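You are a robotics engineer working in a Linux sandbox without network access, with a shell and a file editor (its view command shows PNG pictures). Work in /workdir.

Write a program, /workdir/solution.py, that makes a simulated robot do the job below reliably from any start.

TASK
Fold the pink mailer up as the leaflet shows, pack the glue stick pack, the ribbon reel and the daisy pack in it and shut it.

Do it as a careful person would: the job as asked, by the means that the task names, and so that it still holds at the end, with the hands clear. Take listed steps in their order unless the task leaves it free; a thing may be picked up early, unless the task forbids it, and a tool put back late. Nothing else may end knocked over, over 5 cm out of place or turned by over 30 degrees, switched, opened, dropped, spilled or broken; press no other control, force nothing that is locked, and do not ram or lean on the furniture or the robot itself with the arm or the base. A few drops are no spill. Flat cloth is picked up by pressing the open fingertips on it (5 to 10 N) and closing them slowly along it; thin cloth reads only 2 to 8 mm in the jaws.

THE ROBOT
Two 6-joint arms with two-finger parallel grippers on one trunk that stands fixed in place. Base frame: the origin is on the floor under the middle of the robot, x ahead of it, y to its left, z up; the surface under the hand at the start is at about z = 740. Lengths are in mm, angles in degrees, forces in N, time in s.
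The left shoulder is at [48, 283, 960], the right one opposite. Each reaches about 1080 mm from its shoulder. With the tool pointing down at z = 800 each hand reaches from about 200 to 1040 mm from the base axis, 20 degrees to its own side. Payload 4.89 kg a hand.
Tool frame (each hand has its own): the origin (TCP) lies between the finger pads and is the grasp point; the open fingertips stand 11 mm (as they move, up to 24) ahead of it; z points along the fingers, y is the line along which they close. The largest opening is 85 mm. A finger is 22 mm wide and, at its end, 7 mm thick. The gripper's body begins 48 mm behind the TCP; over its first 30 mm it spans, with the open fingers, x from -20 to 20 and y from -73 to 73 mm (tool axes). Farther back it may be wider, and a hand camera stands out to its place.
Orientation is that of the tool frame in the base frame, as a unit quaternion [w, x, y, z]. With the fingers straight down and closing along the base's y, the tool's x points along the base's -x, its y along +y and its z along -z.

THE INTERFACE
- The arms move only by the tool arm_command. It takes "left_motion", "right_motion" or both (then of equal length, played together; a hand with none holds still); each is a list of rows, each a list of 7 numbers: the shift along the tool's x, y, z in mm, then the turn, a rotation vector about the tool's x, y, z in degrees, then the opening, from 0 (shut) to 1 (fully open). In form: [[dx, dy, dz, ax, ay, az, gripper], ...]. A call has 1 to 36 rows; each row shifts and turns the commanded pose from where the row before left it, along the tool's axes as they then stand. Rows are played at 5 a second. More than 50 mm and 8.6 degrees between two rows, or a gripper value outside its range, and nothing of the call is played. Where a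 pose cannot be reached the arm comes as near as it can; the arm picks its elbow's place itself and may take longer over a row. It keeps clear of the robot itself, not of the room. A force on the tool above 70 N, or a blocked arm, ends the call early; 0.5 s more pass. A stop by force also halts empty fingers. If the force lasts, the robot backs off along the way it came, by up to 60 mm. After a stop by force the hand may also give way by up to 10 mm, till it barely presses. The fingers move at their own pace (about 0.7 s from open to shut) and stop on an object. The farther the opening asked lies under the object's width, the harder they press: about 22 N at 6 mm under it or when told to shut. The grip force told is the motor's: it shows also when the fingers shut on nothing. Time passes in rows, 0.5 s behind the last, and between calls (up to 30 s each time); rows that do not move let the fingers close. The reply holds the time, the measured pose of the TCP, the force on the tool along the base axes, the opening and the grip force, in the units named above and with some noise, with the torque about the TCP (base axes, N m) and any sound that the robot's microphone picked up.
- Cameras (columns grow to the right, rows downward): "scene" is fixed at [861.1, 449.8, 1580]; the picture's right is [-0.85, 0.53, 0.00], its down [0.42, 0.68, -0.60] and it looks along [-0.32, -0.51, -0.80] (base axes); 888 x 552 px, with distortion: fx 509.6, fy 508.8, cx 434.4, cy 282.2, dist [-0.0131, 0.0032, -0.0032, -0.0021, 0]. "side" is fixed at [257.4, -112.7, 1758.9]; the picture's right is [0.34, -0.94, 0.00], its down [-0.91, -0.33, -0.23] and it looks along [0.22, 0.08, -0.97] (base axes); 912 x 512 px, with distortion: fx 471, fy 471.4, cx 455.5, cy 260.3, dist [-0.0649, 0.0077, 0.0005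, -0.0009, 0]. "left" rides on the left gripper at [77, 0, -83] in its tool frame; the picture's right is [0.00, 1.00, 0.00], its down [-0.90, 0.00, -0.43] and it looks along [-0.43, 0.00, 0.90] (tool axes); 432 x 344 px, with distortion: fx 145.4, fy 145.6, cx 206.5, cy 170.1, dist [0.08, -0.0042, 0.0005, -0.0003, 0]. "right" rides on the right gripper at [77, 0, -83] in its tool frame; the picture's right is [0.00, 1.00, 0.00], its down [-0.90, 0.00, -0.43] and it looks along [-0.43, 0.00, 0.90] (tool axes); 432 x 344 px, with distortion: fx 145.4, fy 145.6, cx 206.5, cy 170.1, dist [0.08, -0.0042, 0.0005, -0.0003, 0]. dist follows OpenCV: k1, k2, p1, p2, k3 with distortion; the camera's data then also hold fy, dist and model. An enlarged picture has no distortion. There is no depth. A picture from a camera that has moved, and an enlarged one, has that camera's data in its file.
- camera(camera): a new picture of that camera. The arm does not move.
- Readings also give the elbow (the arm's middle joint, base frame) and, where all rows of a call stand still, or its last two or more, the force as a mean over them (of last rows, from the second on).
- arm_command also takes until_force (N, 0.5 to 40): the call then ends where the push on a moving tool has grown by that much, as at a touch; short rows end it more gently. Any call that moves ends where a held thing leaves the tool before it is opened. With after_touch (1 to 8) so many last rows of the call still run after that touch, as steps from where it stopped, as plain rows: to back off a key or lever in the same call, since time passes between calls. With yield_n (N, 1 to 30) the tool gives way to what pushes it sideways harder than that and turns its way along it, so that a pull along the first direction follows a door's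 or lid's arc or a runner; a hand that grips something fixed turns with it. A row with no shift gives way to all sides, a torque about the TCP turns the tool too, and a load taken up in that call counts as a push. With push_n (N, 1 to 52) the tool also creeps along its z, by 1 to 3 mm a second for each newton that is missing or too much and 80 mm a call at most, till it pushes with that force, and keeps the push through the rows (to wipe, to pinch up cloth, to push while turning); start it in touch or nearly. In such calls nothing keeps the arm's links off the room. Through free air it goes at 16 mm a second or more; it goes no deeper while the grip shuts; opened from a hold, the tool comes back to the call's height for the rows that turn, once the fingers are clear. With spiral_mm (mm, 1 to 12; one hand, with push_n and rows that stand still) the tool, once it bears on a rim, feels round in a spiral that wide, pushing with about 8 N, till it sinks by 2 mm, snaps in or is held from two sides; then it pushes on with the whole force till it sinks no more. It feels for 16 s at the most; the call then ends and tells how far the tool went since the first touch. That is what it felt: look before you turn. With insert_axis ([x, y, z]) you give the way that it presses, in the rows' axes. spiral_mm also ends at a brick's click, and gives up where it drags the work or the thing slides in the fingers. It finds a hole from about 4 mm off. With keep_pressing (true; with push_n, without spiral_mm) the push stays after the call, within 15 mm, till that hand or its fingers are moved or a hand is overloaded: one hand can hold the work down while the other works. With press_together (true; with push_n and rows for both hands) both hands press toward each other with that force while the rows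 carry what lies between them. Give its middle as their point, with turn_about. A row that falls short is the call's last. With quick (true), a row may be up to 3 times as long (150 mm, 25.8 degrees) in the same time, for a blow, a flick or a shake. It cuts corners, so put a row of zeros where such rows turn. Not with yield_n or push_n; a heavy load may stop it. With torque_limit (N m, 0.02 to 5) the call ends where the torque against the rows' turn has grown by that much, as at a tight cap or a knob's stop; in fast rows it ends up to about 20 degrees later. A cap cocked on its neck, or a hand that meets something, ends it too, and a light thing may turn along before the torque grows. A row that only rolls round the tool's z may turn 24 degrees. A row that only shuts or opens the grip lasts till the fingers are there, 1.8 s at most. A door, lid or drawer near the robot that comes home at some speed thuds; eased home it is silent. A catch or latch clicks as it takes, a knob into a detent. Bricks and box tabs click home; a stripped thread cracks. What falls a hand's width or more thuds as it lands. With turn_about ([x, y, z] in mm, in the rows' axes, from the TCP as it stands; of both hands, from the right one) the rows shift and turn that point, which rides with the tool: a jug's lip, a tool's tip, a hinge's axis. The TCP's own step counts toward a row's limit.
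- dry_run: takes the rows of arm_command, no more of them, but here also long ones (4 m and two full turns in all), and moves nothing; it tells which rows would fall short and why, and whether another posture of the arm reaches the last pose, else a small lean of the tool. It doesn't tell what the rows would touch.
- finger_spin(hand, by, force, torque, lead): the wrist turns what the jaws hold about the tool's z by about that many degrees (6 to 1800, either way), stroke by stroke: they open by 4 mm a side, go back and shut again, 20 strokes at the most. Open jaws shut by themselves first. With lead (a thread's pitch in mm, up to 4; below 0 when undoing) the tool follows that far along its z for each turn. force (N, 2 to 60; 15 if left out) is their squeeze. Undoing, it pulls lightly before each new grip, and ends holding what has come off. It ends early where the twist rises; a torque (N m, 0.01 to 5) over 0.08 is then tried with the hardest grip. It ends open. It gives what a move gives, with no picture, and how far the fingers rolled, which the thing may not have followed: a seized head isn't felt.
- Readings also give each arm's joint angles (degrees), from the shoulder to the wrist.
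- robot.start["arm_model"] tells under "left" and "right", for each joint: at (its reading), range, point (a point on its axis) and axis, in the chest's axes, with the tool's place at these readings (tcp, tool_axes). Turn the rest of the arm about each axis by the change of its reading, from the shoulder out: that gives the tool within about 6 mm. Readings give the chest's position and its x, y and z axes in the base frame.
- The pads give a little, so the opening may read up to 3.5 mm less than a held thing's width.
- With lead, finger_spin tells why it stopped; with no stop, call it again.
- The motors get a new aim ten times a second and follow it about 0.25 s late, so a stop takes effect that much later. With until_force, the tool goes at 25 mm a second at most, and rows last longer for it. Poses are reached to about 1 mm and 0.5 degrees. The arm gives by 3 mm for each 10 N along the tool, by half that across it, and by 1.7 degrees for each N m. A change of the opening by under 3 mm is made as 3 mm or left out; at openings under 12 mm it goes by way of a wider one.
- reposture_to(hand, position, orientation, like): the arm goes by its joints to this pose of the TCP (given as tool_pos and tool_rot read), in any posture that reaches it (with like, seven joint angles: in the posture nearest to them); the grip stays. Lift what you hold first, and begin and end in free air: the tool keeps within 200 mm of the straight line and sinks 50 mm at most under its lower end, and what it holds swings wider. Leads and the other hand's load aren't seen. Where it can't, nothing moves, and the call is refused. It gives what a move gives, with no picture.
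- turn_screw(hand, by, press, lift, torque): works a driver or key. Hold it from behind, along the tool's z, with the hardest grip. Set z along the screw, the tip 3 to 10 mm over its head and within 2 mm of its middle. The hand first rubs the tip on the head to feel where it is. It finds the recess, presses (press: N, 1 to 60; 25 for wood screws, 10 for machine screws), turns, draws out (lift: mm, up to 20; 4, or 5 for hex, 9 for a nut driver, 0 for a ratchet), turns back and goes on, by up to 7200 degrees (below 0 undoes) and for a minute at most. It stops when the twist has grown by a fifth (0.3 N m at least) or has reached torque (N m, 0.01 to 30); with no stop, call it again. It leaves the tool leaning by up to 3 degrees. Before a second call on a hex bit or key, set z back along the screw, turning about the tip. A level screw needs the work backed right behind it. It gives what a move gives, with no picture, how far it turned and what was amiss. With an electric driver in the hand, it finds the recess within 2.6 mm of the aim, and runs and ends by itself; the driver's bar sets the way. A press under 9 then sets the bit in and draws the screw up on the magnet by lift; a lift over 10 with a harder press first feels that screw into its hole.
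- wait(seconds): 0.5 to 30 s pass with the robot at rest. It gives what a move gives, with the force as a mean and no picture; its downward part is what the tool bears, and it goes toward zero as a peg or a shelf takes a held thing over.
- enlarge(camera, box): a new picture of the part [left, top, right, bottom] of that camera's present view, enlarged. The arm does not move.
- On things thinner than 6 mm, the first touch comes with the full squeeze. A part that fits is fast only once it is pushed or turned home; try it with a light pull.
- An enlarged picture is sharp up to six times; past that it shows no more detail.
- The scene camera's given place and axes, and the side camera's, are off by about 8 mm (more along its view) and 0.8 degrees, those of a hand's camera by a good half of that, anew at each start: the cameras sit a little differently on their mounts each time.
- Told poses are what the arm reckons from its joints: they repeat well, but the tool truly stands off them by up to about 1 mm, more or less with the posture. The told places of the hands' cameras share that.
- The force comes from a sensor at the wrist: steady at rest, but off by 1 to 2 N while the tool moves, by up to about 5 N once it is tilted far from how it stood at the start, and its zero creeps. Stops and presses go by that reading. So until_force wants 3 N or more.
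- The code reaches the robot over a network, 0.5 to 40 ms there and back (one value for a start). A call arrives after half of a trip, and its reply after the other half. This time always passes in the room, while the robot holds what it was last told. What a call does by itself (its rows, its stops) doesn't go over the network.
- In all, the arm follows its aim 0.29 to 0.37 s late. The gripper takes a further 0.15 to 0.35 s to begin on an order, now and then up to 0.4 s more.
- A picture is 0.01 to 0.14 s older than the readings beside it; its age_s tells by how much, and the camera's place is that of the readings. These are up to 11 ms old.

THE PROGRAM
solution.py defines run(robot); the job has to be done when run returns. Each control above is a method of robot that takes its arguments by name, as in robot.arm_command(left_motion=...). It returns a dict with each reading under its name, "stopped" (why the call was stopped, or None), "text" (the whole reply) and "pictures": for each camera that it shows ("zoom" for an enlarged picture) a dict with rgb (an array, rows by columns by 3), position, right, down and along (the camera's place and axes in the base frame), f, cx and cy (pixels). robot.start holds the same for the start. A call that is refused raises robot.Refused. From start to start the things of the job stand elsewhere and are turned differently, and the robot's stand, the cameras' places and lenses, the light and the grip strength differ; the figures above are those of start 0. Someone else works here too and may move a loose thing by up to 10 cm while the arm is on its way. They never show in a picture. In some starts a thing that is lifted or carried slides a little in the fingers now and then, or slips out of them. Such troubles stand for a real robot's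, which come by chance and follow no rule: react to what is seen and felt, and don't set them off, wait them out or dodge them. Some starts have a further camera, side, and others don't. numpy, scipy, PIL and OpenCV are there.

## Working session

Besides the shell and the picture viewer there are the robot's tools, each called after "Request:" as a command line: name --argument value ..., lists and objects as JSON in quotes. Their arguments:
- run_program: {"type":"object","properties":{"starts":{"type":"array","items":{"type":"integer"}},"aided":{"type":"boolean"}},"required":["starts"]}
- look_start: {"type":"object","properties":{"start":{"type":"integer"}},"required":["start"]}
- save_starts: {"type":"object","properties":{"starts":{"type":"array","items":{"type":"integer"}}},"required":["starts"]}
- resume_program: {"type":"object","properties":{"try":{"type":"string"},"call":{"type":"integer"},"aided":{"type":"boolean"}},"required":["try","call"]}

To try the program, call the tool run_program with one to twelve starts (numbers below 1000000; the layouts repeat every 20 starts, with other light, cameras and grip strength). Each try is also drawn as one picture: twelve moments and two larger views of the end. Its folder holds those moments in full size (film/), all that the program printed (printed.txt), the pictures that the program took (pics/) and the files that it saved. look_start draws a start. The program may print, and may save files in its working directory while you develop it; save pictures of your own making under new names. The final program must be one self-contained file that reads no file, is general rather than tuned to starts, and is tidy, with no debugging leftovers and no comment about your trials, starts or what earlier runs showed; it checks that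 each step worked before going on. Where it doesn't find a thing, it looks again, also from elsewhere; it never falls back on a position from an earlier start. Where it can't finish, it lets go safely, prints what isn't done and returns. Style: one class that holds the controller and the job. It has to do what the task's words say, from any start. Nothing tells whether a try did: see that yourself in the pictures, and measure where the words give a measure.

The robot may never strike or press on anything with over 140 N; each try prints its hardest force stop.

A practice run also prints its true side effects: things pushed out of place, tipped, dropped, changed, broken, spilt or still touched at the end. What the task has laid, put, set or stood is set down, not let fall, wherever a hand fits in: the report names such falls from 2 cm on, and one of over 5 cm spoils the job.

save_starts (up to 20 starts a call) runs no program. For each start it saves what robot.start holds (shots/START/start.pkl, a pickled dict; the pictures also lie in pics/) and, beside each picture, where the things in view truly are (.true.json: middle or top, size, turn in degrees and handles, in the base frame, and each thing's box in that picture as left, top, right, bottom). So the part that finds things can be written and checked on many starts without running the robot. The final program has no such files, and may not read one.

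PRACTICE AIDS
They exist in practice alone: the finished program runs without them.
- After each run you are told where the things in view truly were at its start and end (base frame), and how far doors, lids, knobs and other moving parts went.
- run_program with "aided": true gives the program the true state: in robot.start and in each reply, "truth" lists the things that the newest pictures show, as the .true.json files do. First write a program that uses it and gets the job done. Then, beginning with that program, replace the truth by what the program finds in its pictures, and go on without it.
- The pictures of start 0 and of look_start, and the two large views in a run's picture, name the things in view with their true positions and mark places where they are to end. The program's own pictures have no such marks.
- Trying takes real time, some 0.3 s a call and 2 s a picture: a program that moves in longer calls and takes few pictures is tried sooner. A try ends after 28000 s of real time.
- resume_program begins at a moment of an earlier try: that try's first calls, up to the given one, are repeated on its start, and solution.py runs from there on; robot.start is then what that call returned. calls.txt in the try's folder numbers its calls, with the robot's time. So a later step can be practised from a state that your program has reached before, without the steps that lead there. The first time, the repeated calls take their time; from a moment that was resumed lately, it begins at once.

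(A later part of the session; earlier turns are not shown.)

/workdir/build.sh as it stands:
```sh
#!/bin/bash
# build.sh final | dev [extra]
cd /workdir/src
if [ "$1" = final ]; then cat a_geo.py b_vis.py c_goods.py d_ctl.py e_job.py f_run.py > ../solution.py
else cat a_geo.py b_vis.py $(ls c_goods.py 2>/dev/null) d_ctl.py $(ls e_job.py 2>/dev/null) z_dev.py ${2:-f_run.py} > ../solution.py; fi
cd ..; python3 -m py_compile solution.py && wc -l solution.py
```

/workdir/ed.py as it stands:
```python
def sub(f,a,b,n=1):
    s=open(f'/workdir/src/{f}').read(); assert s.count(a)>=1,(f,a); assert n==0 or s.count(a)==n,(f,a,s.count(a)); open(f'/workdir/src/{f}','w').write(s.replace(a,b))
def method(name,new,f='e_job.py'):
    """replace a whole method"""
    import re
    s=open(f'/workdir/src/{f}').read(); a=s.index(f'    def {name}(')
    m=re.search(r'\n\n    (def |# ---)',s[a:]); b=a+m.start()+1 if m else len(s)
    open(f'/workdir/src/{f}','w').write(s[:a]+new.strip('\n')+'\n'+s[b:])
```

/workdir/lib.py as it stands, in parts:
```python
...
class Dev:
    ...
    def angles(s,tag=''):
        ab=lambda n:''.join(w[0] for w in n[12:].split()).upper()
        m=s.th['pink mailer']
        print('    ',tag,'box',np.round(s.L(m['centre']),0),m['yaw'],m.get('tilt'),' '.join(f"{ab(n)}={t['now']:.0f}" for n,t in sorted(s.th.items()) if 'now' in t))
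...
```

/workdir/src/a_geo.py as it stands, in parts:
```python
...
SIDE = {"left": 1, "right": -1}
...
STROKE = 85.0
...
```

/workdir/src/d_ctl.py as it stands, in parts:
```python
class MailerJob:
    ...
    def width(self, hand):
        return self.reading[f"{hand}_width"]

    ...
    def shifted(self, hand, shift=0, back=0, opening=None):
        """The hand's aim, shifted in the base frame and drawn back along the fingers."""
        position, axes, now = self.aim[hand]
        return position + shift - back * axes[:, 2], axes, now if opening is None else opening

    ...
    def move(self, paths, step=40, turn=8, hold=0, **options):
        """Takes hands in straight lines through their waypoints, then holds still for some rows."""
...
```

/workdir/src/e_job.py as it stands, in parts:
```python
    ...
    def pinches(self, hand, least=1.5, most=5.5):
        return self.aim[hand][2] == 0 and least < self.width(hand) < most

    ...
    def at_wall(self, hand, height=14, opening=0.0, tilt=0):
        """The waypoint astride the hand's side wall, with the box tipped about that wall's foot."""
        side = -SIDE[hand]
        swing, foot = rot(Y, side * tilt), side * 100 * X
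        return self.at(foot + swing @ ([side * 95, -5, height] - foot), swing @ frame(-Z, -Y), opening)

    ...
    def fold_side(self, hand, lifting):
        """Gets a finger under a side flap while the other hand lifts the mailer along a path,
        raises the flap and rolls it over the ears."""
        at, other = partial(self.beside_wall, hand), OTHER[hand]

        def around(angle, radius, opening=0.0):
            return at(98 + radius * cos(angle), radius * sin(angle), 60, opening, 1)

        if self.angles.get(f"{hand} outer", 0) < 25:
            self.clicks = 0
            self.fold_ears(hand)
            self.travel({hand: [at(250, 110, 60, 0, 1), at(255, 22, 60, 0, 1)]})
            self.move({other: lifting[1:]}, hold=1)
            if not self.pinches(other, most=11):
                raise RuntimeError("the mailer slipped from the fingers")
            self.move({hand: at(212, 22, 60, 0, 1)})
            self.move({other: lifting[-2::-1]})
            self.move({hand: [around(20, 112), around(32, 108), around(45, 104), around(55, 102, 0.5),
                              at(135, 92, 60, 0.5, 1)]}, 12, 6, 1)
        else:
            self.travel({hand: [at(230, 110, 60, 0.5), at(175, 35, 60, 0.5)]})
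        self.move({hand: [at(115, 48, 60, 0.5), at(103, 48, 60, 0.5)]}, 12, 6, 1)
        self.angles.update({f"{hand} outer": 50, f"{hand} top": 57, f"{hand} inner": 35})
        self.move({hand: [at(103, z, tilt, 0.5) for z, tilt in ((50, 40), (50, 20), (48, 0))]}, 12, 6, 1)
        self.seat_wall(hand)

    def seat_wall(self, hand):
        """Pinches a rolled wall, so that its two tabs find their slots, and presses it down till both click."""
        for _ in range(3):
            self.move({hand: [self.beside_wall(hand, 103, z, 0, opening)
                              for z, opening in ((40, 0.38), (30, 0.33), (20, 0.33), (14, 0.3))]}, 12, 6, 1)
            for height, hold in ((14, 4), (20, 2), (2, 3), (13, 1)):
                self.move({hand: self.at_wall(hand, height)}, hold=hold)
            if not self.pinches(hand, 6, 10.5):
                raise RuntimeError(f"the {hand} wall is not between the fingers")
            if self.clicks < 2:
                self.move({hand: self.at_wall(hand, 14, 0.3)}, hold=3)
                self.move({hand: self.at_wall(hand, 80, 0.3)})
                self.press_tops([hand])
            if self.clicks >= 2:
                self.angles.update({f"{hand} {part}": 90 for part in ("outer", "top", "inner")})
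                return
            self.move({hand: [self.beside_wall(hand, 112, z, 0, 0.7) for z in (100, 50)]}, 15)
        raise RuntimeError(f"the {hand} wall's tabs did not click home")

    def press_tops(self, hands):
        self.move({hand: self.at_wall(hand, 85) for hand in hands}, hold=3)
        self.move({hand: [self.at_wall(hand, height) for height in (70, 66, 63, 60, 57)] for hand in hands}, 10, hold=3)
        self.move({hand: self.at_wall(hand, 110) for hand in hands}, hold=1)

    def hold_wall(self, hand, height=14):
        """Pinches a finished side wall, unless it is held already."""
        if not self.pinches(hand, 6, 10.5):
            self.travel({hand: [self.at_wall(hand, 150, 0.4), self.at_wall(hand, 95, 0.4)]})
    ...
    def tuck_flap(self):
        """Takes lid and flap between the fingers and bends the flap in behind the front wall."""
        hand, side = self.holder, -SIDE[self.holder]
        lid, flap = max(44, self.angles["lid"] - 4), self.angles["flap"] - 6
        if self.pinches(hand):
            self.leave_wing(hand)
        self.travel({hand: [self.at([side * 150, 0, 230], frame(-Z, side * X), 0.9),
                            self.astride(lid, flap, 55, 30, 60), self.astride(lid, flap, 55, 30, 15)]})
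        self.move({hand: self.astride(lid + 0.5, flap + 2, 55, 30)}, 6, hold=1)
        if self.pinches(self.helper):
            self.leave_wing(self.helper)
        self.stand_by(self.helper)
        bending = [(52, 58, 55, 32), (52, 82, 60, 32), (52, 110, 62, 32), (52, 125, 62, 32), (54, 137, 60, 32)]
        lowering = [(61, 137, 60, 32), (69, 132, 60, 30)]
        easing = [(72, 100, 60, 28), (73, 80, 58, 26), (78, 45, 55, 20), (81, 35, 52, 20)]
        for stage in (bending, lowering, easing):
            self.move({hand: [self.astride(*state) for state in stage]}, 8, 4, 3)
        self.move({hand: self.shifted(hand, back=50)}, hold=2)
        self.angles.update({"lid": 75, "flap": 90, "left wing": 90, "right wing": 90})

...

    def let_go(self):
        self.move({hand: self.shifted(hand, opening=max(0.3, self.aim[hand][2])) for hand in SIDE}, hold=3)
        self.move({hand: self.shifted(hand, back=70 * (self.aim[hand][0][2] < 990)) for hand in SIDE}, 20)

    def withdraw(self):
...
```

View /workdir/m.png

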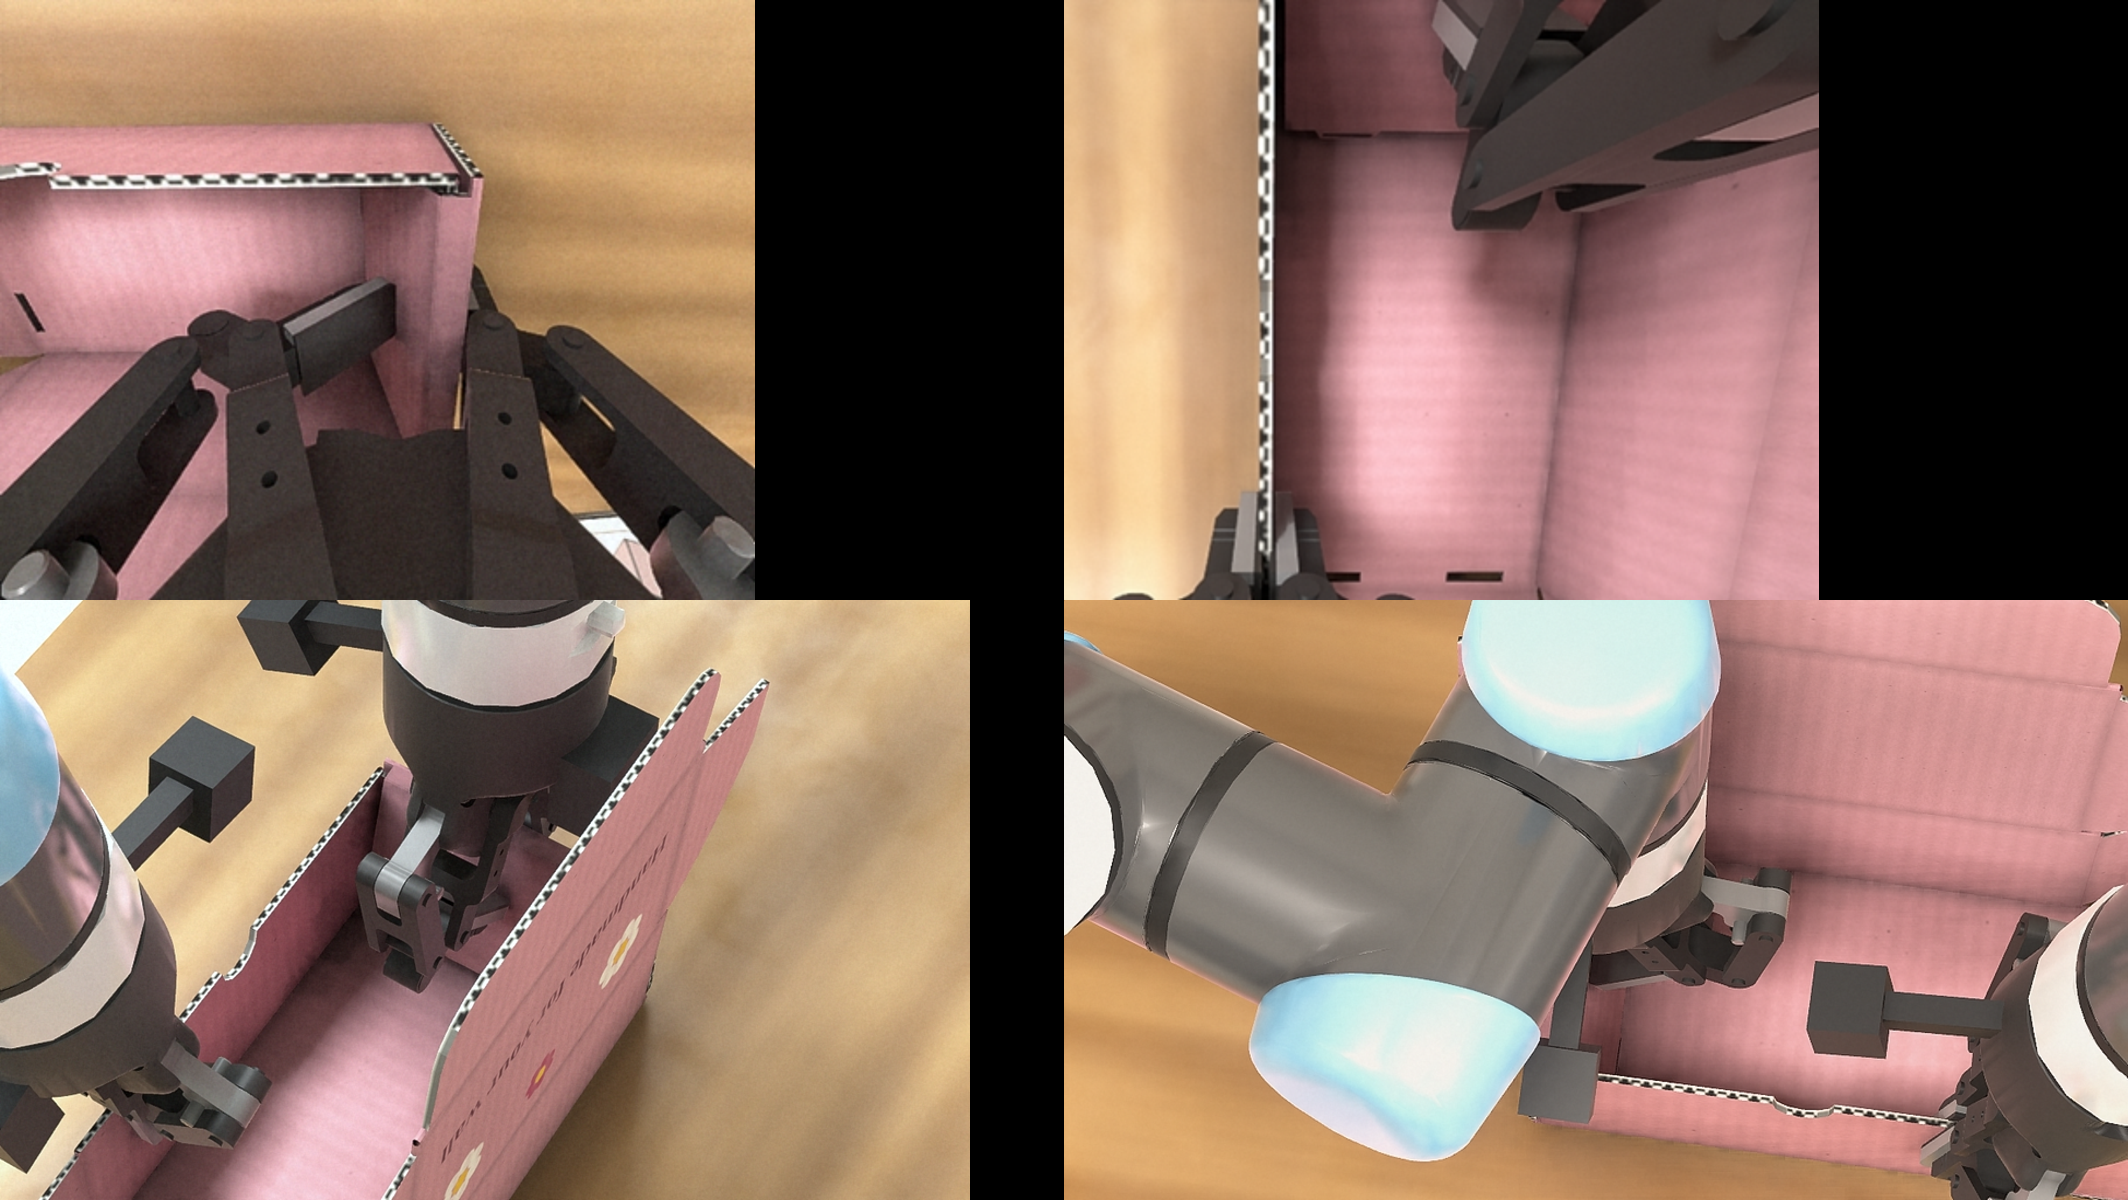

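```bash
cd /workdir; cp -r src src_056; cat ed.py; python3 - <<'E'
exec(open('/workdir/ed.py').read())
method('seat_wall','''    def seat_wall(self, hand):
        """Pinches a rolled wall, so that its two tabs find their slots, and presses it down till both click.

        The inner fingertip follows the wall's arc: it would stick and buckle if it slid down a flat slope.
        """
        at = partial(self.beside_wall, hand)
        for _ in range(4):
            for z, opening in ((44, 0.42), (38, 0.35), (33, 0.28), (31, 0.22)):
                self.move({hand: at(103, z, 0, opening)}, 12, hold=2)
            self.move({hand: at(103, 14, 0, 0.28)}, 9, hold=1)
            self.move({hand: self.at_wall(hand)}, hold=4)
            if self.pinches(hand, 6, 10.5):
                for height, hold in ((20, 2), (2, 3), (13, 1)):
                    self.move({hand: self.at_wall(hand, height)}, hold=hold)
                if self.clicks < 2:
                    self.move({hand: self.at_wall(hand, 14, 0.3)}, hold=3)
                    self.move({hand: self.at_wall(hand, 80, 0.3)})
                    self.press_tops([hand])
                if self.clicks >= 2:
                    self.angles.update({f"{hand} {part}": 90 for part in ("outer", "top", "inner")})
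                    return
            else:
                self.move({hand: at(108, 30, 0, 0.7)}, hold=4)
            self.move({hand: [at(108, z, 0, 0.7) for z in (100, 50)]}, 15)
            self.move({hand: at(103, 48, 0, 0.5)}, hold=3)
        raise RuntimeError(f"the {hand} wall's tabs did not click home")
''')
method('let_go','''    def let_go(self):
        self.move({hand: self.shifted(hand, opening=min(1, (self.width(hand) + 22) / STROKE)) for hand in SIDE}, hold=4)
        self.move({hand: self.shifted(hand, back=70 * (self.aim[hand][0][2] < 990)) for hand in SIDE}, 20)
''')
sub('e_job.py','self.angles["flap"] - 6','min(self.angles["flap"], 58) - 6')
E
grep -n "min(self.angles" src/e_job.py
python3 mkres.py 056_start221 128 'h = "left"; j.aim[h] = j.beside_wall(h, 103, 48, 0, 0.5); j.aim["right"] = j.at_front(90)
j.seat_wall(h); print("clicks", j.clicks)'; sed -n 2,12p runs/057_start221/log.txt
```

```text
def sub(f,a,b,n=1):
    s=open(f'/workdir/src/{f}').read(); assert s.count(a)>=1,(f,a); assert n==0 or s.count(a)==n,(f,a,s.count(a)); open(f'/workdir/src/{f}','w').write(s.replace(a,b))
def method(name,new,f='e_job.py'):
    """replace a whole method"""
    import re
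    s=open(f'/workdir/src/{f}').read(); a=s.index(f'    def {name}(')
    m=re.search(r'\n\n    (def |# ---)',s[a:]); b=a+m.start()+1 if m else len(s)
    open(f'/workdir/src/{f}','w').write(s[:a]+new.strip('\n')+'\n'+s[b:])
689:        lid, flap = max(44, self.angles["lid"] - 4), min(self.angles["flap"], 58) - 6
1518 solution.py
left_tool_pos: [592.1, 89.4, 780.8]
left_tool_rot: [0.001, 0.0, 1.0, -0.004]
left_contact_force: [-2.2, -14.3, 8.6]
left_moment: [0.17, -0.13, 0.19]
left_width: 46.8
left_finger_force: 20.3
left_joint angles: [19.3, 34.9, 0.0, 102.1, 137.2, 89.5, 19.3]
left_elbow: [287.2, 333.1, 1309.0]
right_tool_pos: [540.5, -53.9, 795.7]
right_tool_rot: [-0.092, 0.698, 0.703, 0.1]
right_contact_force: [2.2, 10.5, -2.9]
```

Request:
resume_program --try "056_start221" --call 128 --aided true

```text
start 221: the program ran to its end; ended at 295 s after 15 calls; force stops 0; side effects: kit box front is still touched; picture: runs/058_start221/film.png
truly, at the start (base frame, mm): pink mailer middle [524.0, 143.0, 741.0], turned -74.0 degrees; glue stick pack middle [508.0, 498.0, 748.0], turned -107.0 degrees; pink mailer inside top [527.0, 145.0, 743.0], turned -74.0 degrees; ribbon reel middle [530.0, -367.0, 749.0], turned 21.0 degrees; daisy pack middle [440.0, -73.0, 749.0], turned -39.0 degrees; pink mailer right inner wall middle [579.0, -48.0, 741.0], turned to 0.0 degrees (shut 90.0, open 0.0); pink mailer right wall top middle [569.0, -15.0, 741.0], turned to 0.0 degrees (shut 90.0, open 0.0); pink mailer left inner wall middle [468.0, 335.0, 741.0], turned to 0.0 degrees (shut 90.0, open 0.0); pink mailer left back ear middle [574.0, 283.0, 741.0], turned to 0.0 degrees (shut 90.0, open 0.0); pink mailer left wall top middle [478.0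, 302.0, 741.0], turned to 0.0 degrees (shut 90.0, open 0.0); pink mailer right front ear middle [474.0, 4.0, 741.0], turned to -0.0 degrees (shut 90.0, open 0.0); pink mailer right outer wall middle [560.0, 19.0, 741.0], turned to -0.0 degrees (shut 90.0, open 0.0); pink mailer left lid wing middle [661.0, 298.0, 741.0], turned to 0.0 degrees (shut 90.0, open 0.0); pink mailer left outer wall middle [488.0, 268.0, 741.0], turned to -0.0 degrees (shut 90.0, open 0.0); pink mailer right back ear middle [640.0, 52.0, 741.0], turned to 0.0 degrees (shut 90.0, open 0.0); pink mailer left front ear middle [407.0, 235.0, 741.0], turned to -0.0 degrees (shut 90.0, open 0.0)
truly, at the end (base frame, mm): pink mailer middle [598.0, -2.0, 742.0], turned -90.0 degrees; glue stick pack middle [508.0, 498.0, 748.0], turned -107.0 degrees; pink mailer inside top [602.0, -2.0, 743.0], turned -90.0 degrees; ribbon reel middle [483.0, -365.0, 749.0], turned 22.0 degrees; daisy pack middle [695.0, -336.0, 749.0], turned -42.0 degrees; pink mailer right front ear middle [540.0, -122.0, 772.0], turned to -0.0 degrees (shut 90.0, open 0.0); pink mailer front wall middle [541.0, -2.0, 773.0], turned to 89.3 degrees (shut 90.0, open 0.0); pink mailer left lid wing middle [659.0, 108.0, 860.0], turned to 0.1 degrees (shut 90.0, open 0.0); pink mailer left wall top middle [598.0, 93.0, 805.0], turned to 88.2 degrees (shut 90.0, open 0.0); pink mailer left inner wall middle [598.0, 89.0, 774.0], turned to 91.1 degrees (shut 90.0, open 0.0); pink mailer left outer wall middle [598.0, 96.0, 774.0], turned to 89.5 degrees (shut 90.0, open 0.0); pink mailer right outer wall middle [597.0, -132.0, 742.0], turned to 0.5 degrees (shut 90.0, open 0.0); pink mailer left front ear middle [566.0, 93.0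, 772.0], turned to 89.5 degrees (shut 90.0, open 0.0); pink mailer left back ear middle [631.0, 93.0, 773.0], turned to 89.5 degrees (shut 90.0, open 0.0); pink mailer lid middle [659.0, -3.0, 859.0], turned to -0.0 degrees (shut 90.0, open 0.0); pink mailer right wall top middle [597.0, -167.0, 743.0], turned to 0.0 degrees (shut 90.0, open 0.0)
truly, parts that move: pink mailer right inner wall turns from 90 (shut) to 0 (open) degrees: 0 at the start, 0 to 0 on the way, -0 at the end; pink mailer right wall top turns from 90 (shut) to 0 (open) degrees: 0 at the start, 0 to 0 on the way, 0 at the end; pink mailer left inner wall turns from 90 (shut) to 0 (open) degrees: 0 at the start, 0 to 107.7 on the way, 91.1 at the end; pink mailer left back ear turns from 90 (shut) to 0 (open) degrees: 0 at the start, -55.4 to 160.6 on the way, 89.5 at the end; pink mailer left wall top turns from 90 (shut) to 0 (open) degrees: 0 at the start, 0 to 98 on the way, 88.2 at the end; pink mailer right front ear turns from 90 (shut) to 0 (open) degrees: -0 at the start, -0 to -0 on the way, -0 at the end; pink mailer right outer wall turns from 90 (shut) to 0 (open) degrees: -0 at the start, -0 to 1.5 on the way, 0.5 at the end; pink mailer left lid wing turns from 90 (shut) to 0 (open) degrees: 0 at the start, 0 to 0.1 on the way, 0.1 at the end
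clicks 2
```

```bash
cd /workdir; cat runs/058_start221/log.txt | cut -c1-220
```

```text
[1] seat_wall:1184 |l -82,-4,46 F0,-1,7 w37.2 box 1,1,2,0d BW=85 FW=90 LBE=90 LFE=90 LIW=35 LOW=90 LWT=97
     * {'stopped in row 3 (left hand)': 'the held thing left the tool'}
[2] seat_wall:1184 |l -85,-5,38 F0,-0,5 w30.8 box 0,1,2,0d LIW=44
[3] seat_wall:1184 |l -85,-5,38 w30.8 box 0,1,2,0d
[4] seat_wall:1184 |l -88,-5,34 F2,0,3 w24.0 box 0,1,2,0d LIW=55
[5] seat_wall:1184 |l -90,-5,33 F3,0,4 e2 w18.4 box 0,1,2,0d LIW=72 LWT=91
[6] seat_wall:1185 |l -87,-5,17 F2,-1,7 e3 w24.8 box 0,1,2,0d LIW=65 LWT=96
[7] seat_wall:1186 |l -95,-5,17 F6,-1,9 e4 w9.2 box 0,1,2,0d LIW=108 LWT=73
[8] seat_wall:1189 |l -95,-5,19 w9.2 box 0,0,3,0d
[9] seat_wall:1189 |l -94,-5,17 F-1,-6,33 e15 w9.2 box 1,1,2,0d LIW=106 LWT=75
[10] seat_wall:1189 |l -94,-5,17 F2,0,9 e4 w9.2 box 1,1,2,0d
[11] seat_wall:1191 |l -95,-5,15 w25.2 box 0,1,2,0d,t1 LIW=101 LWT=79
[12] seat_wall:1192 |l -95,-5,80 w25.2 box 0,1,2,0d,t1
[13] press_tops:1204 |l -95,-5,85 box 0,1,2,0d,t1
     * {'heard': 'click, click'}
[14] press_tops:1205 |l -94,-5,65 F1,-7,20 e9 box 0,1,2,0d BW=88 LIW=92 LWT=88
[15] press_tops:1206 |l -95,-5,110 box 0,1,2,0d
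PRINT clicks 2
```

```bash
cd /workdir; python3 mkres.py 056_start221 134 'h = "left"; j.aim[h] = j.at_wall(h, 13); j.aim["right"] = j.at_front(90)
at = partial(j.beside_wall, h)
j.move({h: at(108, 30, 0, 0.7)}, hold=4)
j.move({h: [at(108, z, 0, 0.7) for z in (100, 50)]}, 15)
j.move({h: at(103, 48, 0, 0.5)}, hold=3)
j.seat_wall(h); print("clicks", j.clicks)'
```

```text
1522 solution.py
```

Request:
resume_program --try "056_start221" --call 134 --aided true

```text
start 221: the program crashed; ended at 389 s after 66 calls; force stops 0; side effects: kit box front is still touched; kit box left inner is still touched; picture: runs/059_start221/film.png
truly, at the start (base frame, mm): pink mailer middle [524.0, 143.0, 741.0], turned -74.0 degrees; glue stick pack middle [508.0, 498.0, 748.0], turned -107.0 degrees; pink mailer inside top [527.0, 145.0, 743.0], turned -74.0 degrees; ribbon reel middle [530.0, -367.0, 749.0], turned 21.0 degrees; daisy pack middle [440.0, -73.0, 749.0], turned -39.0 degrees; pink mailer right inner wall middle [579.0, -48.0, 741.0], turned to 0.0 degrees (shut 90.0, open 0.0); pink mailer right wall top middle [569.0, -15.0, 741.0], turned to 0.0 degrees (shut 90.0, open 0.0); pink mailer left inner wall middle [468.0, 335.0, 741.0], turned to 0.0 degrees (shut 90.0, open 0.0); pink mailer left back ear middle [574.0, 283.0, 741.0], turned to 0.0 degrees (shut 90.0, open 0.0); pink mailer left wall top middle [478.0, 302.0, 741.0], turned to 0.0 degrees (shut 90.0, open 0.0); pink mailer right front ear middle [474.0, 4.0, 741.0], turned to -0.0 degrees (shut 90.0, open 0.0); pink mailer right outer wall middle [560.0, 19.0, 741.0], turned to -0.0 degrees (shut 90.0, open 0.0); pink mailer left lid wing middle [661.0, 298.0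, 741.0], turned to 0.0 degrees (shut 90.0, open 0.0); pink mailer left outer wall middle [488.0, 268.0, 741.0], turned to -0.0 degrees (shut 90.0, open 0.0); pink mailer right back ear middle [640.0, 52.0, 741.0], turned to 0.0 degrees (shut 90.0, open 0.0); pink mailer left front ear middle [407.0, 235.0, 741.0], turned to -0.0 degrees (shut 90.0, open 0.0)
truly, at the end (base frame, mm): pink mailer middle [598.0, -4.0, 745.0], turned -91.0 degrees; glue stick pack middle [508.0, 498.0, 748.0], turned -107.0 degrees; pink mailer inside top [602.0, -4.0, 746.0], turned -91.0 degrees; ribbon reel middle [483.0, -365.0, 749.0], turned 22.0 degrees; daisy pack middle [695.0, -336.0, 749.0], turned -42.0 degrees; pink mailer left inner wall middle [600.0, 91.0, 802.0], turned to 27.0 degrees (shut 90.0, open 0.0); pink mailer left wall top middle [600.0, 125.0, 797.0], turned to 88.7 degrees (shut 90.0, open 0.0); pink mailer left outer wall middle [600.0, 111.0, 768.0], turned to 59.6 degrees (shut 90.0, open 0.0); pink mailer left front ear middle [551.0, 70.0, 773.0], turned to 156.4 degrees (shut 90.0, open 0.0); pink mailer right front ear middle [538.0, -122.0, 779.0], turned to 0.1 degrees (shut 90.0, open 0.0); pink mailer front wall middle [540.0, -2.0, 776.0], turned to 86.9 degrees (shut 90.0, open 0.0); pink mailer left back ear middle [647.0, 68.0, 773.0], turned to 155.7 degrees (shut 90.0, open 0.0); pink mailer left lid wing middle [664.0, 109.0, 859.0], turned to 0.1 degrees (shut 90.0, open 0.0); pink mailer right outer wall middle [596.0, -134.0, 750.0], turned to 0.4 degrees (shut 90.0, open 0.0); pink mailer back wall middle [657.0, -4.0, 777.0], turned to 86.5 degrees (shut 90.0, open 0.0); pink mailer lid middle [662.0, -1.0, 863.0], turned to -0.1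 degrees (shut 90.0, open 0.0)
truly, parts that move: pink mailer right inner wall turns from 90 (shut) to 0 (open) degrees: 0 at the start, 0 to 0 on the way, 0 at the end; pink mailer right wall top turns from 90 (shut) to 0 (open) degrees: 0 at the start, 0 to 1.2 on the way, 1.1 at the end; pink mailer left inner wall turns from 90 (shut) to 0 (open) degrees: 0 at the start, 0 to 64.7 on the way, 27 at the end; pink mailer left back ear turns from 90 (shut) to 0 (open) degrees: 0 at the start, 0 to 155.7 on the way, 155.7 at the end; pink mailer left wall top turns from 90 (shut) to 0 (open) degrees: 0 at the start, 0 to 101.1 on the way, 88.7 at the end; pink mailer right front ear turns from 90 (shut) to 0 (open) degrees: -0 at the start, -0 to 0.1 on the way, 0.1 at the end; pink mailer right outer wall turns from 90 (shut) to 0 (open) degrees: -0 at the start, -0 to 0.7 on the way, 0.4 at the end; pink mailer left lid wing turns from 90 (shut) to 0 (open) degrees: 0 at the start, 0 to 0.1 on the way, 0.1 at the end
Traceback (most recent call last):
  File "solution.py", line 1522, in run
    j.seat_wall(h); print("clicks", j.clicks)
    ~~~~~~~~~~~^^^
  File "solution.py", line 1201, in seat_wall
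    raise RuntimeError(f"the {hand} wall's tabs did not click home")
RuntimeError: the left wall's tabs did not click home
```

```bash
cd /workdir; cat runs/059_start221/log.txt | cut -c1-220
```

```text
[1]  |l -76,-5,30 w59.2 box -6,1,2,0d BW=86 FW=89 LFE=90 LIW=46 LOW=89 LWT=79
[2]  |l -78,-4,55 F-7,-0,11 e5 w64.4 box -5,1,2,0d LFE=145 LIW=42 LOW=56 LWT=75
[3]  |l -80,-4,50 F-4,1,7 e2 w46.8 box -5,1,2,0d LFE=148 LOW=62 LWT=73
     * {'stopped in row 3 (left hand)': 'the held thing left the tool'}
[4] seat_wall:1184 |l -83,-4,47 F-1,0,7 w40.0 box -6,1,2,0d,t1 LFE=126 LIW=44 LOW=59
[5] seat_wall:1184 |l -84,-4,46 F-3,1,6 e2 w40.8 box -6,1,2,0d
[6] seat_wall:1184 |l -84,-3,42 F4,2,11 e4 w35.6 box -6,1,2,1d LFE=122 LIW=48 LWT=69
[7] seat_wall:1184 |l -85,-3,39 F9,3,15 e7 w34.0 box -7,0,2,1d LFE=119 LOW=56
[8] seat_wall:1184 |l -88,-2,39 F9,5,16 e8 w34.4 box -7,0,2,1d LFE=116 LOW=54
     * {'stopped in row 3 (left hand)': 'the held thing left the tool'}
[9] seat_wall:1185 |l -92,-1,31 F-3,-2,11 w35.6 box -6,0,2,1d LFE=89 LIW=24 LOW=50 LWT=92
     * {'stopped in row 1 (left hand)': 'the held thing left the tool'}
[10] seat_wall:1185 |l -90,-0,31 F-4,-1,10 w35.2 box -4,0,3,0d,t1 LFE=94 LIW=20 LWT=95
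     * {'stopped in row 1 (left hand)': 'the held thing left the tool'}
[11] seat_wall:1185 |l -90,0,31 F-3,-1,8 w35.2 box -4,0,3,0d,t1 LFE=92 LIW=18
     * {'stopped in row 1 (left hand)': 'the held thing left the tool'}
[12] seat_wall:1185 |l -89,0,31 F-3,-2,8 w35.2 box -3,0,3,0d,t1 LFE=90 LWT=97
     * {'stopped in row 1 (left hand)': 'the held thing left the tool'}
[13] seat_wall:1185 |l -89,0,31 F-3,0,6 w35.2 box -3,0,3,0d,t1 LFE=87 LIW=16
     * {'stopped in row 1 (left hand)': 'the held thing left the tool'}
[14] seat_wall:1185 |l -90,0,31 F-2,0,5 w35.2 box -2,0,4,0d,t1 LFE=85
     * {'stopped in row 1 (left hand)': 'the held thing left the tool'}
[15] seat_wall:1185 |l -90,0,31 F-2,1,4 w35.2 box -2,0,4,0d,t1 LIW=18 LOW=48
     * {'stopped in row 1 (left hand)': 'the held thing left the tool'}
[16] seat_wall:1185 |l -90,0,30 F-2,0,3 w35.2 box -2,0,4,0d,t2
     * {'stopped in row 1 (left hand)': 'the held thing left the tool'}
[17] seat_wall:1185 |l -90,0,30 F-1,0,3 w35.2 box -1,0,4,0d,t2
     * {'stopped in row 1 (left hand)': 'the held thing left the tool'}
[18] seat_wall:1185 |l -91,0,30 F-2,-0,3 w35.2 box -1,0,5,0d,t2
     * {'stopped in row 1 (left hand)': 'the held thing left the tool'}
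[19] seat_wall:1185 |l -91,0,30 F-2,-0,3 w35.2 box -1,0,5,0d,t2
     * {'stopped in row 1 (left hand)': 'the held thing left the tool'}
[20] seat_wall:1185 |l -90,0,30 F-2,-1,3 w35.2 box -1,0,5,0d,t2 FW=87
     * {'stopped in row 1 (left hand)': 'the held thing left the tool'}
[21] seat_wall:1185 |l -90,0,30 F-1,-0,3 w35.2 box 0,0,5,0d,t2
     * {'stopped in row 1 (left hand)': 'the held thing left the tool'}
[22] seat_wall:1185 |l -90,0,30 F-2,1,4 w35.2 box 0,0,5,0d,t2 LFE=87
     * {'stopped in row 1 (left hand)': 'the held thing left the tool'}
[23] seat_wall:1185 |l -90,0,30 F-1,1,3 w35.2 box 0,0,5,0d,t2 LIW=20
     * {'stopped in row 1 (left hand)': 'the held thing left the tool'}
[24] seat_wall:1185 |l -90,0,30 F-1,-0,6 w35.2 box 0,0,5,0d,t2
     * {'stopped in row 1 (left hand)': 'the held thing left the tool'}
[25] seat_wall:1185 |l -90,1,30 F-2,-1,5 w35.2 box 1,0,5,0d,t2
     * {'stopped in row 1 (left hand)': 'the held thing left the tool'}
[26] seat_wall:1185 |l -90,0,30 F-1,1,3 w35.2 box 1,0,5,0d,t2 LOW=46 LWT=95
     * {'stopped in row 1 (left hand)': 'the held thing left the tool'}
[27] seat_wall:1185 |l -90,0,30 F-1,-1,3 w35.2 box 1,0,5,0d,t2
     * {'stopped in row 1 (left hand)': 'the held thing left the tool'}
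[28] seat_wall:1185 |l -90,0,30 F-1,0,4 w35.2 box 1,0,5,0d,t2 LIW=22
     * {'stopped in row 1 (left hand)': 'the held thing left the tool'}
[29] seat_wall:1185 |l -90,0,30 F-1,-0,4 w35.2 box 1,0,5,0d,t2
     * {'stopped in row 1 (left hand)': 'the held thing left the tool'}
[30] seat_wall:1185 |l -90,0,30 F-2,-1,4 w35.2 box 1,0,5,0d,t2
     * {'stopped in row 1 (left hand)': 'the held thing left the tool'}
[31] seat_wall:1185 |l -90,0,30 F-2,1,3 w35.2 box 1,0,5,0d,t2
     * {'stopped in row 1 (left hand)': 'the held thing left the tool'}
[32] seat_wall:1185 |l -90,-0,30 F-1,-0,4 w35.2 box 1,0,5,0d,t2
     * {'stopped in row 1 (left hand)': 'the held thing left the tool'}
[33] seat_wall:1185 |l -90,-0,30 F-2,-0,3 w35.2 box 1,0,5,0d,t2
     * {'stopped in row 1 (left hand)': 'the held thing left the tool'}
[34] seat_wall:1185 |l -90,-0,30 F-2,1,3 w35.2 box 1,0,5,0d,t2
[35] seat_wall:1185 |l -89,-0,29 F-7,5,34 e15 w35.2 box 1,0,5,0d,t2 LIW=20
[36] seat_wall:1186 |l -92,-1,28 F4,4,32 e14 w35.2 box 1,0,5,0d,t2 BW=88 LFE=83 LIW=28 LOW=44 LWT=90
[37] seat_wall:1198 |l -75,-4,32 F-2,2,6 w66.4 box 0,-1,5,0d,t2 LFE=101 LIW=30 LOW=48 LWT=88
[38] seat_wall:1199 |l -78,-4,59 F-9,-4,23 e8 w64.0 box 1,1,5,0d,t2 LFE=88 LOW=40 LWT=91
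[39] seat_wall:1200 |l -79,-4,50 F-7,0,12 e2 w46.8 box 2,1,5,-1d,t2 LFE=157 LIW=26 LOW=61 LWT=89
[40] seat_wall:1184 |l -82,-4,46 F2,1,9 w39.6 box 0,1,5,0d,t2 BW=84 LFE=145 LIW=32 LOW=58 LWT=84
[41] seat_wall:1184 |l -83,-4,42 F5,-0,13 e5 w34.4 box 0,1,5,0d,t2 LFE=135 LIW=34 LOW=54
[42] seat_wall:1184 |l -86,-4,39 F4,-2,14 e6 w34.4 box 0,1,5,0d,t2 BW=82 LFE=123 LIW=37 LOW=50 LWT=81
[43] seat_wall:1184 |l -89,-4,36 F4,-1,12 e4 w35.6 box 0,1,5,0d,t2 LFE=118 LOW=47
[44] seat_wall:1185 |l -89,-3,29 F-7,-6,36 e14 w35.6 box 0,1,5,0d,t2 LIW=16 LOW=45 LWT=101
[45] seat_wall:1186 |l -93,-3,28 F2,-6,34 e13 w35.2 box 0,1,5,0d,t2 LFE=116 LIW=29 LOW=42 LWT=90
[46] seat_wall:1198 |l -75,-4,32 F-1,0,5 w66.4 box 1,1,5,0d,t2 LFE=110 LOW=45
[47] seat_wall:1199 |l -77,-4,54 F-6,-2,10 e4 w64.4 box 1,1,5,-1d,t2 BW=85 LFE=139 LOW=48
[48] seat_wall:1200 |l -80,-4,50 F-4,-1,8 w46.8 box 2,1,5,-1d,t2 LFE=155 LIW=27 LOW=59 LWT=88
[49] seat_wall:1184 |l -81,-5,45 F1,1,8 w39.6 box 1,1,5,0d,t2 LFE=144 LIW=30 LOW=57 LWT=86
[50] seat_wall:1184 |l -83,-4,41 F3,-2,10 e4 w34.0 box 1,1,5,0d,t2 LFE=135 LIW=33 LOW=53
[51] seat_wall:1184 |l -86,-4,39 F4,-2,13 e5 w34.4 box 0,1,5,0d,t2 BW=83 LFE=124 LOW=50 LWT=84
[52] seat_wall:1184 |l -89,-4,36 F3,-1,12 e4 w35.6 box 0,1,5,0d,t2 LFE=119 LOW=47
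[53] seat_wall:1185 |l -89,-3,29 F-7,-6,35 e14 w35.6 box 0,1,5,0d,t2 LIW=16 LOW=45 LWT=101
[54] seat_wall:1186 |l -92,-3,28 F2,-5,32 e13 w35.2 box 1,1,5,0d,t2 LIW=29 LOW=41 LWT=90
[55] seat_wall:1198 |l -75,-5,32 F-2,-0,6 w66.4 box 1,1,5,0d,t2 LFE=111 LOW=45
[56] seat_wall:1199 |l -77,-5,55 F-7,-2,13 e4 w64.4 box 2,1,5,-1d,t2 BW=85 LFE=134 LIW=27 LOW=48 LWT=92
[57] seat_wall:1200 |l -79,-4,50 F-3,0,7 w46.4 box 2,1,5,-1d,t2 BW=87 LFE=157 LOW=61 LWT=89
[58] seat_wall:1184 |l -81,-4,46 F2,0,9 w39.6 box 1,1,5,-1d,t2 BW=84 LFE=144 LIW=32 LOW=58 LWT=84
[59] seat_wall:1184 |l -83,-4,40 F3,-1,12 e3 w34.0 box 1,1,5,0d,t2 BW=82 LFE=128 LIW=34 LOW=52
[60] seat_wall:1184 |l -86,-4,39 F4,-1,13 e5 w34.8 box 0,1,5,0d,t2 LFE=122 LOW=50
[61] seat_wall:1184 |l -89,-4,36 F3,-1,11 e4 w35.6 box 0,1,5,0d,t2 LFE=119 LOW=47
[62] seat_wall:1185 |l -89,-3,29 F-6,-7,36 e14 w35.2 box 1,1,5,0d,t2 LIW=18 LOW=45 LWT=99
[63] seat_wall:1186 |l -93,-3,28 F2,-6,34 e13 w35.2 box 1,1,5,-1d,t2 LIW=31 LOW=41 LWT=89
[64] seat_wall:1198 |l -76,-5,32 F-2,1,5 w66.4 box 1,1,5,-1d,t2 LFE=109 LIW=29 LOW=45
[65] seat_wall:1199 |l -77,-4,53 F-7,-1,10 e3 w63.2 box 2,1,5,-1d,t2 BW=86 LFE=145 LOW=49 LWT=92
[66] seat_wall:1200 |l -79,-4,50 F-4,-1,7 w46.8 box 2,1,5,-1d,t2 LFE=156 LIW=27 LOW=60 LWT=89
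```

```bash
cd /workdir; python3 - <<'E'
exec(open('/workdir/ed.py').read())
method('seat_wall','''    def pinch_roll(self, hand):
        """Bends the inner layer of a rolled wall down and pinches the wall low.

        The inner fingertip follows that layer's arc: it would stick and buckle if it slid down a flat slope.
        """
        at = partial(self.beside_wall, hand)
        for _ in range(3):
            for z, opening in ((44, 0.42), (38, 0.35), (33, 0.28), (31, 0.22)):
                self.move({hand: at(103, z, 0, opening)}, 12, hold=2)
            self.move({hand: at(103, 14, 0, 0.28)}, 9, hold=1)
            self.move({hand: self.at_wall(hand)}, hold=4)
            if self.pinches(hand, 6, 10.5):
                return
            for z, opening in ((30, 0.7), (48, 0.7), (48, 0.5)):
                self.move({hand: at(103, z, 0, opening)}, 15, hold=3)
        raise RuntimeError(f"the {hand} wall is not between the fingers")

    def seat_wall(self, hand):
        """Works the pinched wall's two tabs into their slots and presses it down till both have clicked."""
        for height, hold in ((20, 2), (2, 3), (13, 1)):
            self.move({hand: self.at_wall(hand, height)}, hold=hold)
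        if self.clicks < 2:
            self.move({hand: self.at_wall(hand, 14, 0.3)}, hold=3)
            self.move({hand: self.at_wall(hand, 80, 0.3)})
            self.press_tops([hand])
        if self.clicks < 2:
            raise RuntimeError(f"the {hand} wall's tabs did not click home")
        self.angles.update({f"{hand} {part}": 90 for part in ("outer", "top", "inner")})
''')
sub('e_job.py','''        self.seat_wall(hand)
''','''        self.pinch_roll(hand)
        self.seat_wall(hand)
''')
E
python3 mkres.py 056_start221 134 'h = "left"; j.aim[h] = j.at_wall(h, 13); j.aim["right"] = j.at_front(90)
at = partial(j.beside_wall, h)
for z, opening in ((30, 0.7), (48, 0.7), (48, 0.5)): j.move({h: at(103, z, 0, opening)}, 15, hold=3)
j.pinch_roll(h); print("PINCHED; now the general retry")
first = [1]
def step():
    if first and first.pop(): raise RuntimeError("emulated")
    j.first_side()
j.attempt(step, "left outer", "back", "front"); print("clicks", j.clicks)'
```

```text
1528 solution.py
```

Request:
resume_program --try "056_start221" --call 134 --aided true

```text
start 221: the program crashed; ended at 345 s after 39 calls; force stops 0; side effects: none; picture: runs/060_start221/film.png
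truly, at the start (base frame, mm): pink mailer middle [524.0, 143.0, 741.0], turned -74.0 degrees; glue stick pack middle [508.0, 498.0, 748.0], turned -107.0 degrees; pink mailer inside top [527.0, 145.0, 743.0], turned -74.0 degrees; ribbon reel middle [530.0, -367.0, 749.0], turned 21.0 degrees; daisy pack middle [440.0, -73.0, 749.0], turned -39.0 degrees; pink mailer right inner wall middle [579.0, -48.0, 741.0], turned to 0.0 degrees (shut 90.0, open 0.0); pink mailer right wall top middle [569.0, -15.0, 741.0], turned to 0.0 degrees (shut 90.0, open 0.0); pink mailer left inner wall middle [468.0, 335.0, 741.0], turned to 0.0 degrees (shut 90.0, open 0.0); pink mailer left back ear middle [574.0, 283.0, 741.0], turned to 0.0 degrees (shut 90.0, open 0.0); pink mailer left wall top middle [478.0, 302.0, 741.0], turned to 0.0 degrees (shut 90.0, open 0.0); pink mailer right front ear middle [474.0, 4.0, 741.0], turned to -0.0 degrees (shut 90.0, open 0.0); pink mailer right outer wall middle [560.0, 19.0, 741.0], turned to -0.0 degrees (shut 90.0, open 0.0); pink mailer left lid wing middle [661.0, 298.0, 741.0], turned to 0.0 degrees (shut 90.0, open 0.0); pink mailer left outer wall middle [488.0, 268.0, 741.0], turned to -0.0 degrees (shut 90.0, open 0.0); pink mailer right back ear middle [640.0, 52.0, 741.0], turned to 0.0 degrees (shut 90.0, open 0.0); pink mailer left front ear middle [407.0, 235.0, 741.0], turned to -0.0 degrees (shut 90.0, open 0.0)
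truly, at the end (base frame, mm): pink mailer middle [398.0, -272.0, 800.0], turned 5.0 degrees; glue stick pack middle [508.0, 498.0, 748.0], turned -107.0 degrees; pink mailer inside top [398.0, -270.0, 796.0], turned 5.0 degrees; ribbon reel middle [483.0, -365.0, 749.0], turned 22.0 degrees; daisy pack middle [695.0, -336.0, 749.0], turned -42.0 degrees; pink mailer right front ear middle [509.0, -262.0, 892.0], turned to -0.1 degrees (shut 90.0, open 0.0); pink mailer front wall middle [390.0, -272.0, 882.0], turned to 43.0 degrees (shut 90.0, open 0.0); pink mailer right outer wall middle [527.0, -261.0, 812.0], turned to -1.2 degrees (shut 90.0, open 0.0); pink mailer left front ear middle [294.0, -260.0, 860.0], turned to 85.4 degrees (shut 90.0, open 0.0); pink mailer right wall top middle [562.0, -259.0, 815.0], turned to 0.5 degrees (shut 90.0, open 0.0); pink mailer right inner wall middle [596.0, -256.0, 819.0], turned to 0.5 degrees (shut 90.0, open 0.0); pink mailer left outer wall middle [277.0, -261.0, 794.0], turned to 47.7 degrees (shut 90.0, open 0.0); pink mailer back wall middle [399.0, -226.0, 745.0], turned to 75.1 degrees (shut 90.0, open 0.0); pink mailer right back ear middle [518.0, -217.0, 748.0], turned to -19.8 degrees (shut 90.0, open 0.0); pink mailer left inner wall middle [274.0, -216.0, 806.0], turned to 77.5 degrees (shut 90.0, open 0.0); pink mailer left back ear middle [302.0, -236.0, 761.0], turned to 88.1 degrees (shut 90.0, open 0.0)
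truly, parts that move: pink mailer right inner wall turns from 90 (shut) to 0 (open) degrees: 0 at the start, 0 to 0.6 on the way, 0.5 at the end; pink mailer right wall top turns from 90 (shut) to 0 (open) degrees: 0 at the start, 0 to 0.9 on the way, 0.5 at the end; pink mailer left inner wall turns from 90 (shut) to 0 (open) degrees: 0 at the start, 0 to 134.1 on the way, 77.5 at the end; pink mailer left back ear turns from 90 (shut) to 0 (open) degrees: 0 at the start, 0 to 88.1 on the way, 88.1 at the end; pink mailer left wall top turns from 90 (shut) to 0 (open) degrees: 0 at the start, -5.1 to 96.8 on the way, 44.7 at the end; pink mailer right front ear turns from 90 (shut) to 0 (open) degrees: -0 at the start, -0.1 to -0 on the way, -0.1 at the end; pink mailer right outer wall turns from 90 (shut) to 0 (open) degrees: -0 at the start, -1.2 to 2.6 on the way, -1.2 at the end; pink mailer left lid wing turns from 90 (shut) to 0 (open) degrees: 0 at the start, 0 to 0.1 on the way, 0.1 at the end
PINCHED; now the general retry
Trouble: emulated
Trouble: the mailer does not look as it should
Trouble: the mailer does not look as it should
Traceback (most recent call last):
  File "solution.py", line 1528, in run
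    j.attempt(step, "left outer", "back", "front"); print("clicks", j.clicks)
    ~~~~~~~~~^^^^^^^^^^^^^^^^^^^^^^^^^^^^^^^^^^^^^
  File "solution.py", line 1404, in attempt
    raise RuntimeError("too many attempts failed")
RuntimeError: too many attempts failed
```

```bash
cd /workdir; cat runs/060_start221/log.txt | cut -c1-200 | head -90
```

```text
[1]  |l -73,-4,29 F-6,2,-3 e3 w60.0 box -4,1,3,0d,t1 BW=86 FW=89 LFE=90 LIW=46 LOW=90 LWT=77
[2]  |l -73,-5,45 F-5,1,-7 e5 w62.0 box -6,3,13,0d,t5 FW=91 LIW=48 LWT=72 ROW=3
[3]  |l -82,-5,46 F-4,1,-6 e4 w49.6 box -7,3,13,0d,t5 LIW=133 LOW=86 LWT=-4
[4] pinch_roll:1185 |l -83,-5,44 F2,-1,-5 w49.6 box -8,2,12,0d,t5
[5] pinch_roll:1185 |l -84,-5,40 F5,-2,-1 w49.6 box -8,2,9,0d,t4
[6] pinch_roll:1185 |l -85,-5,37 F11,-4,2 e3 w49.2 box -10,2,8,0d,t3
[7] pinch_roll:1185 |l -87,-6,35 F14,-3,1 e4 w48.4 box -11,2,7,0d,t3
     * {'stopped in row 3 (left hand)': 'the held thing left the tool'}
[8] pinch_roll:1186 |l -91,-4,14 w24.4 box -4,1,2,0d,t1 FW=88 LIW=122 LOW=90 LWT=40 ROW=1
[9] pinch_roll:1186 |l -89,-5,14 F-4,2,-0 w24.4 box -3,0,2,0d,t1 LIW=120 LWT=43
[10] pinch_roll:1187 |l -97,-4,13 F-4,2,0 w9.2 box -2,1,2,0d LIW=122 LWT=58 RBE=-26
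PRINT PINCHED; now the general retry
PRINT Trouble: emulated
[11] let_go:1377 |l -95,-6,15 w31.2 |r 51,-56,34 w24.8 box -10,3,1,2d FW=79 LIW=110 LWT=47
[12] let_go:1378 |l -95,-6,84 w31.6 |r 69,-56,101 w24.8 box -14,-11,52,-1d,t28 LWT=45
[13] stand_by:933 |l -372,-149,238 |r 369,-143,238 w3.2 box 299,-210,137,85d,t38 BW=73 FW=33 LFE=86 LIW=78 RBE=-24
     * {'heard': 'thud'}
[14] look_around:633 |l -133,60,307 w85.2 |r 129,62,308 w85.2 box 271,-197,60,95d,t75 BW=75 FW=43 RBE=-20 ROW=-1
[19] look_around:636 |l -172,9,330 w85.2 |r 168,11,329 w85.2 box 271,-197,60,95d,t75
  LOC attempt:1397 moved FAIL pose [596.9  -1.9 -90.3] agree 0 0.00 {'left outer': 50, 'back': 88, 'front': 90}  box 271,-197,60,95d,t75 6s
PRINT Trouble: the mailer does not look as it should
[24] let_go:1377 |l -172,9,330 w85.2 |r 168,11,329 w85.2 box 271,-197,60,95d,t75
[25] let_go:1378 |l -172,9,330 w85.2 |r 168,11,329 w85.2 box 271,-197,60,95d,t75
[26] stand_by:933 |l -372,-151,238 |r 369,-146,239 box 271,-197,60,95d,t75 LBE=88 LOW=48
[27] look_around:633 |l -131,58,308 w85.2 |r 127,61,310 w85.2 box 271,-197,60,95d,t75
[32] look_around:636 |l -171,9,329 w85.2 |r 169,11,329 w85.2 box 271,-197,60,95d,t75
  LOC attempt:1397 moved FAIL pose [596.9  -1.9 -90.3] agree 0 0.00 {'left outer': 50, 'back': 88, 'front': 90}  box 271,-197,60,95d,t75 6s
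PRINT Trouble: the mailer does not look as it should
[37] let_go:1377 |l -171,9,329 w85.2 |r 169,11,329 w85.2 box 271,-197,60,95d,t75
[38] let_go:1378 |l -171,9,329 w85.2 |r 169,11,329 w85.2 box 271,-197,60,95d,t75
[39] stand_by:933 |l -373,-149,238 |r 370,-145,238 box 271,-197,60,95d,t75
```

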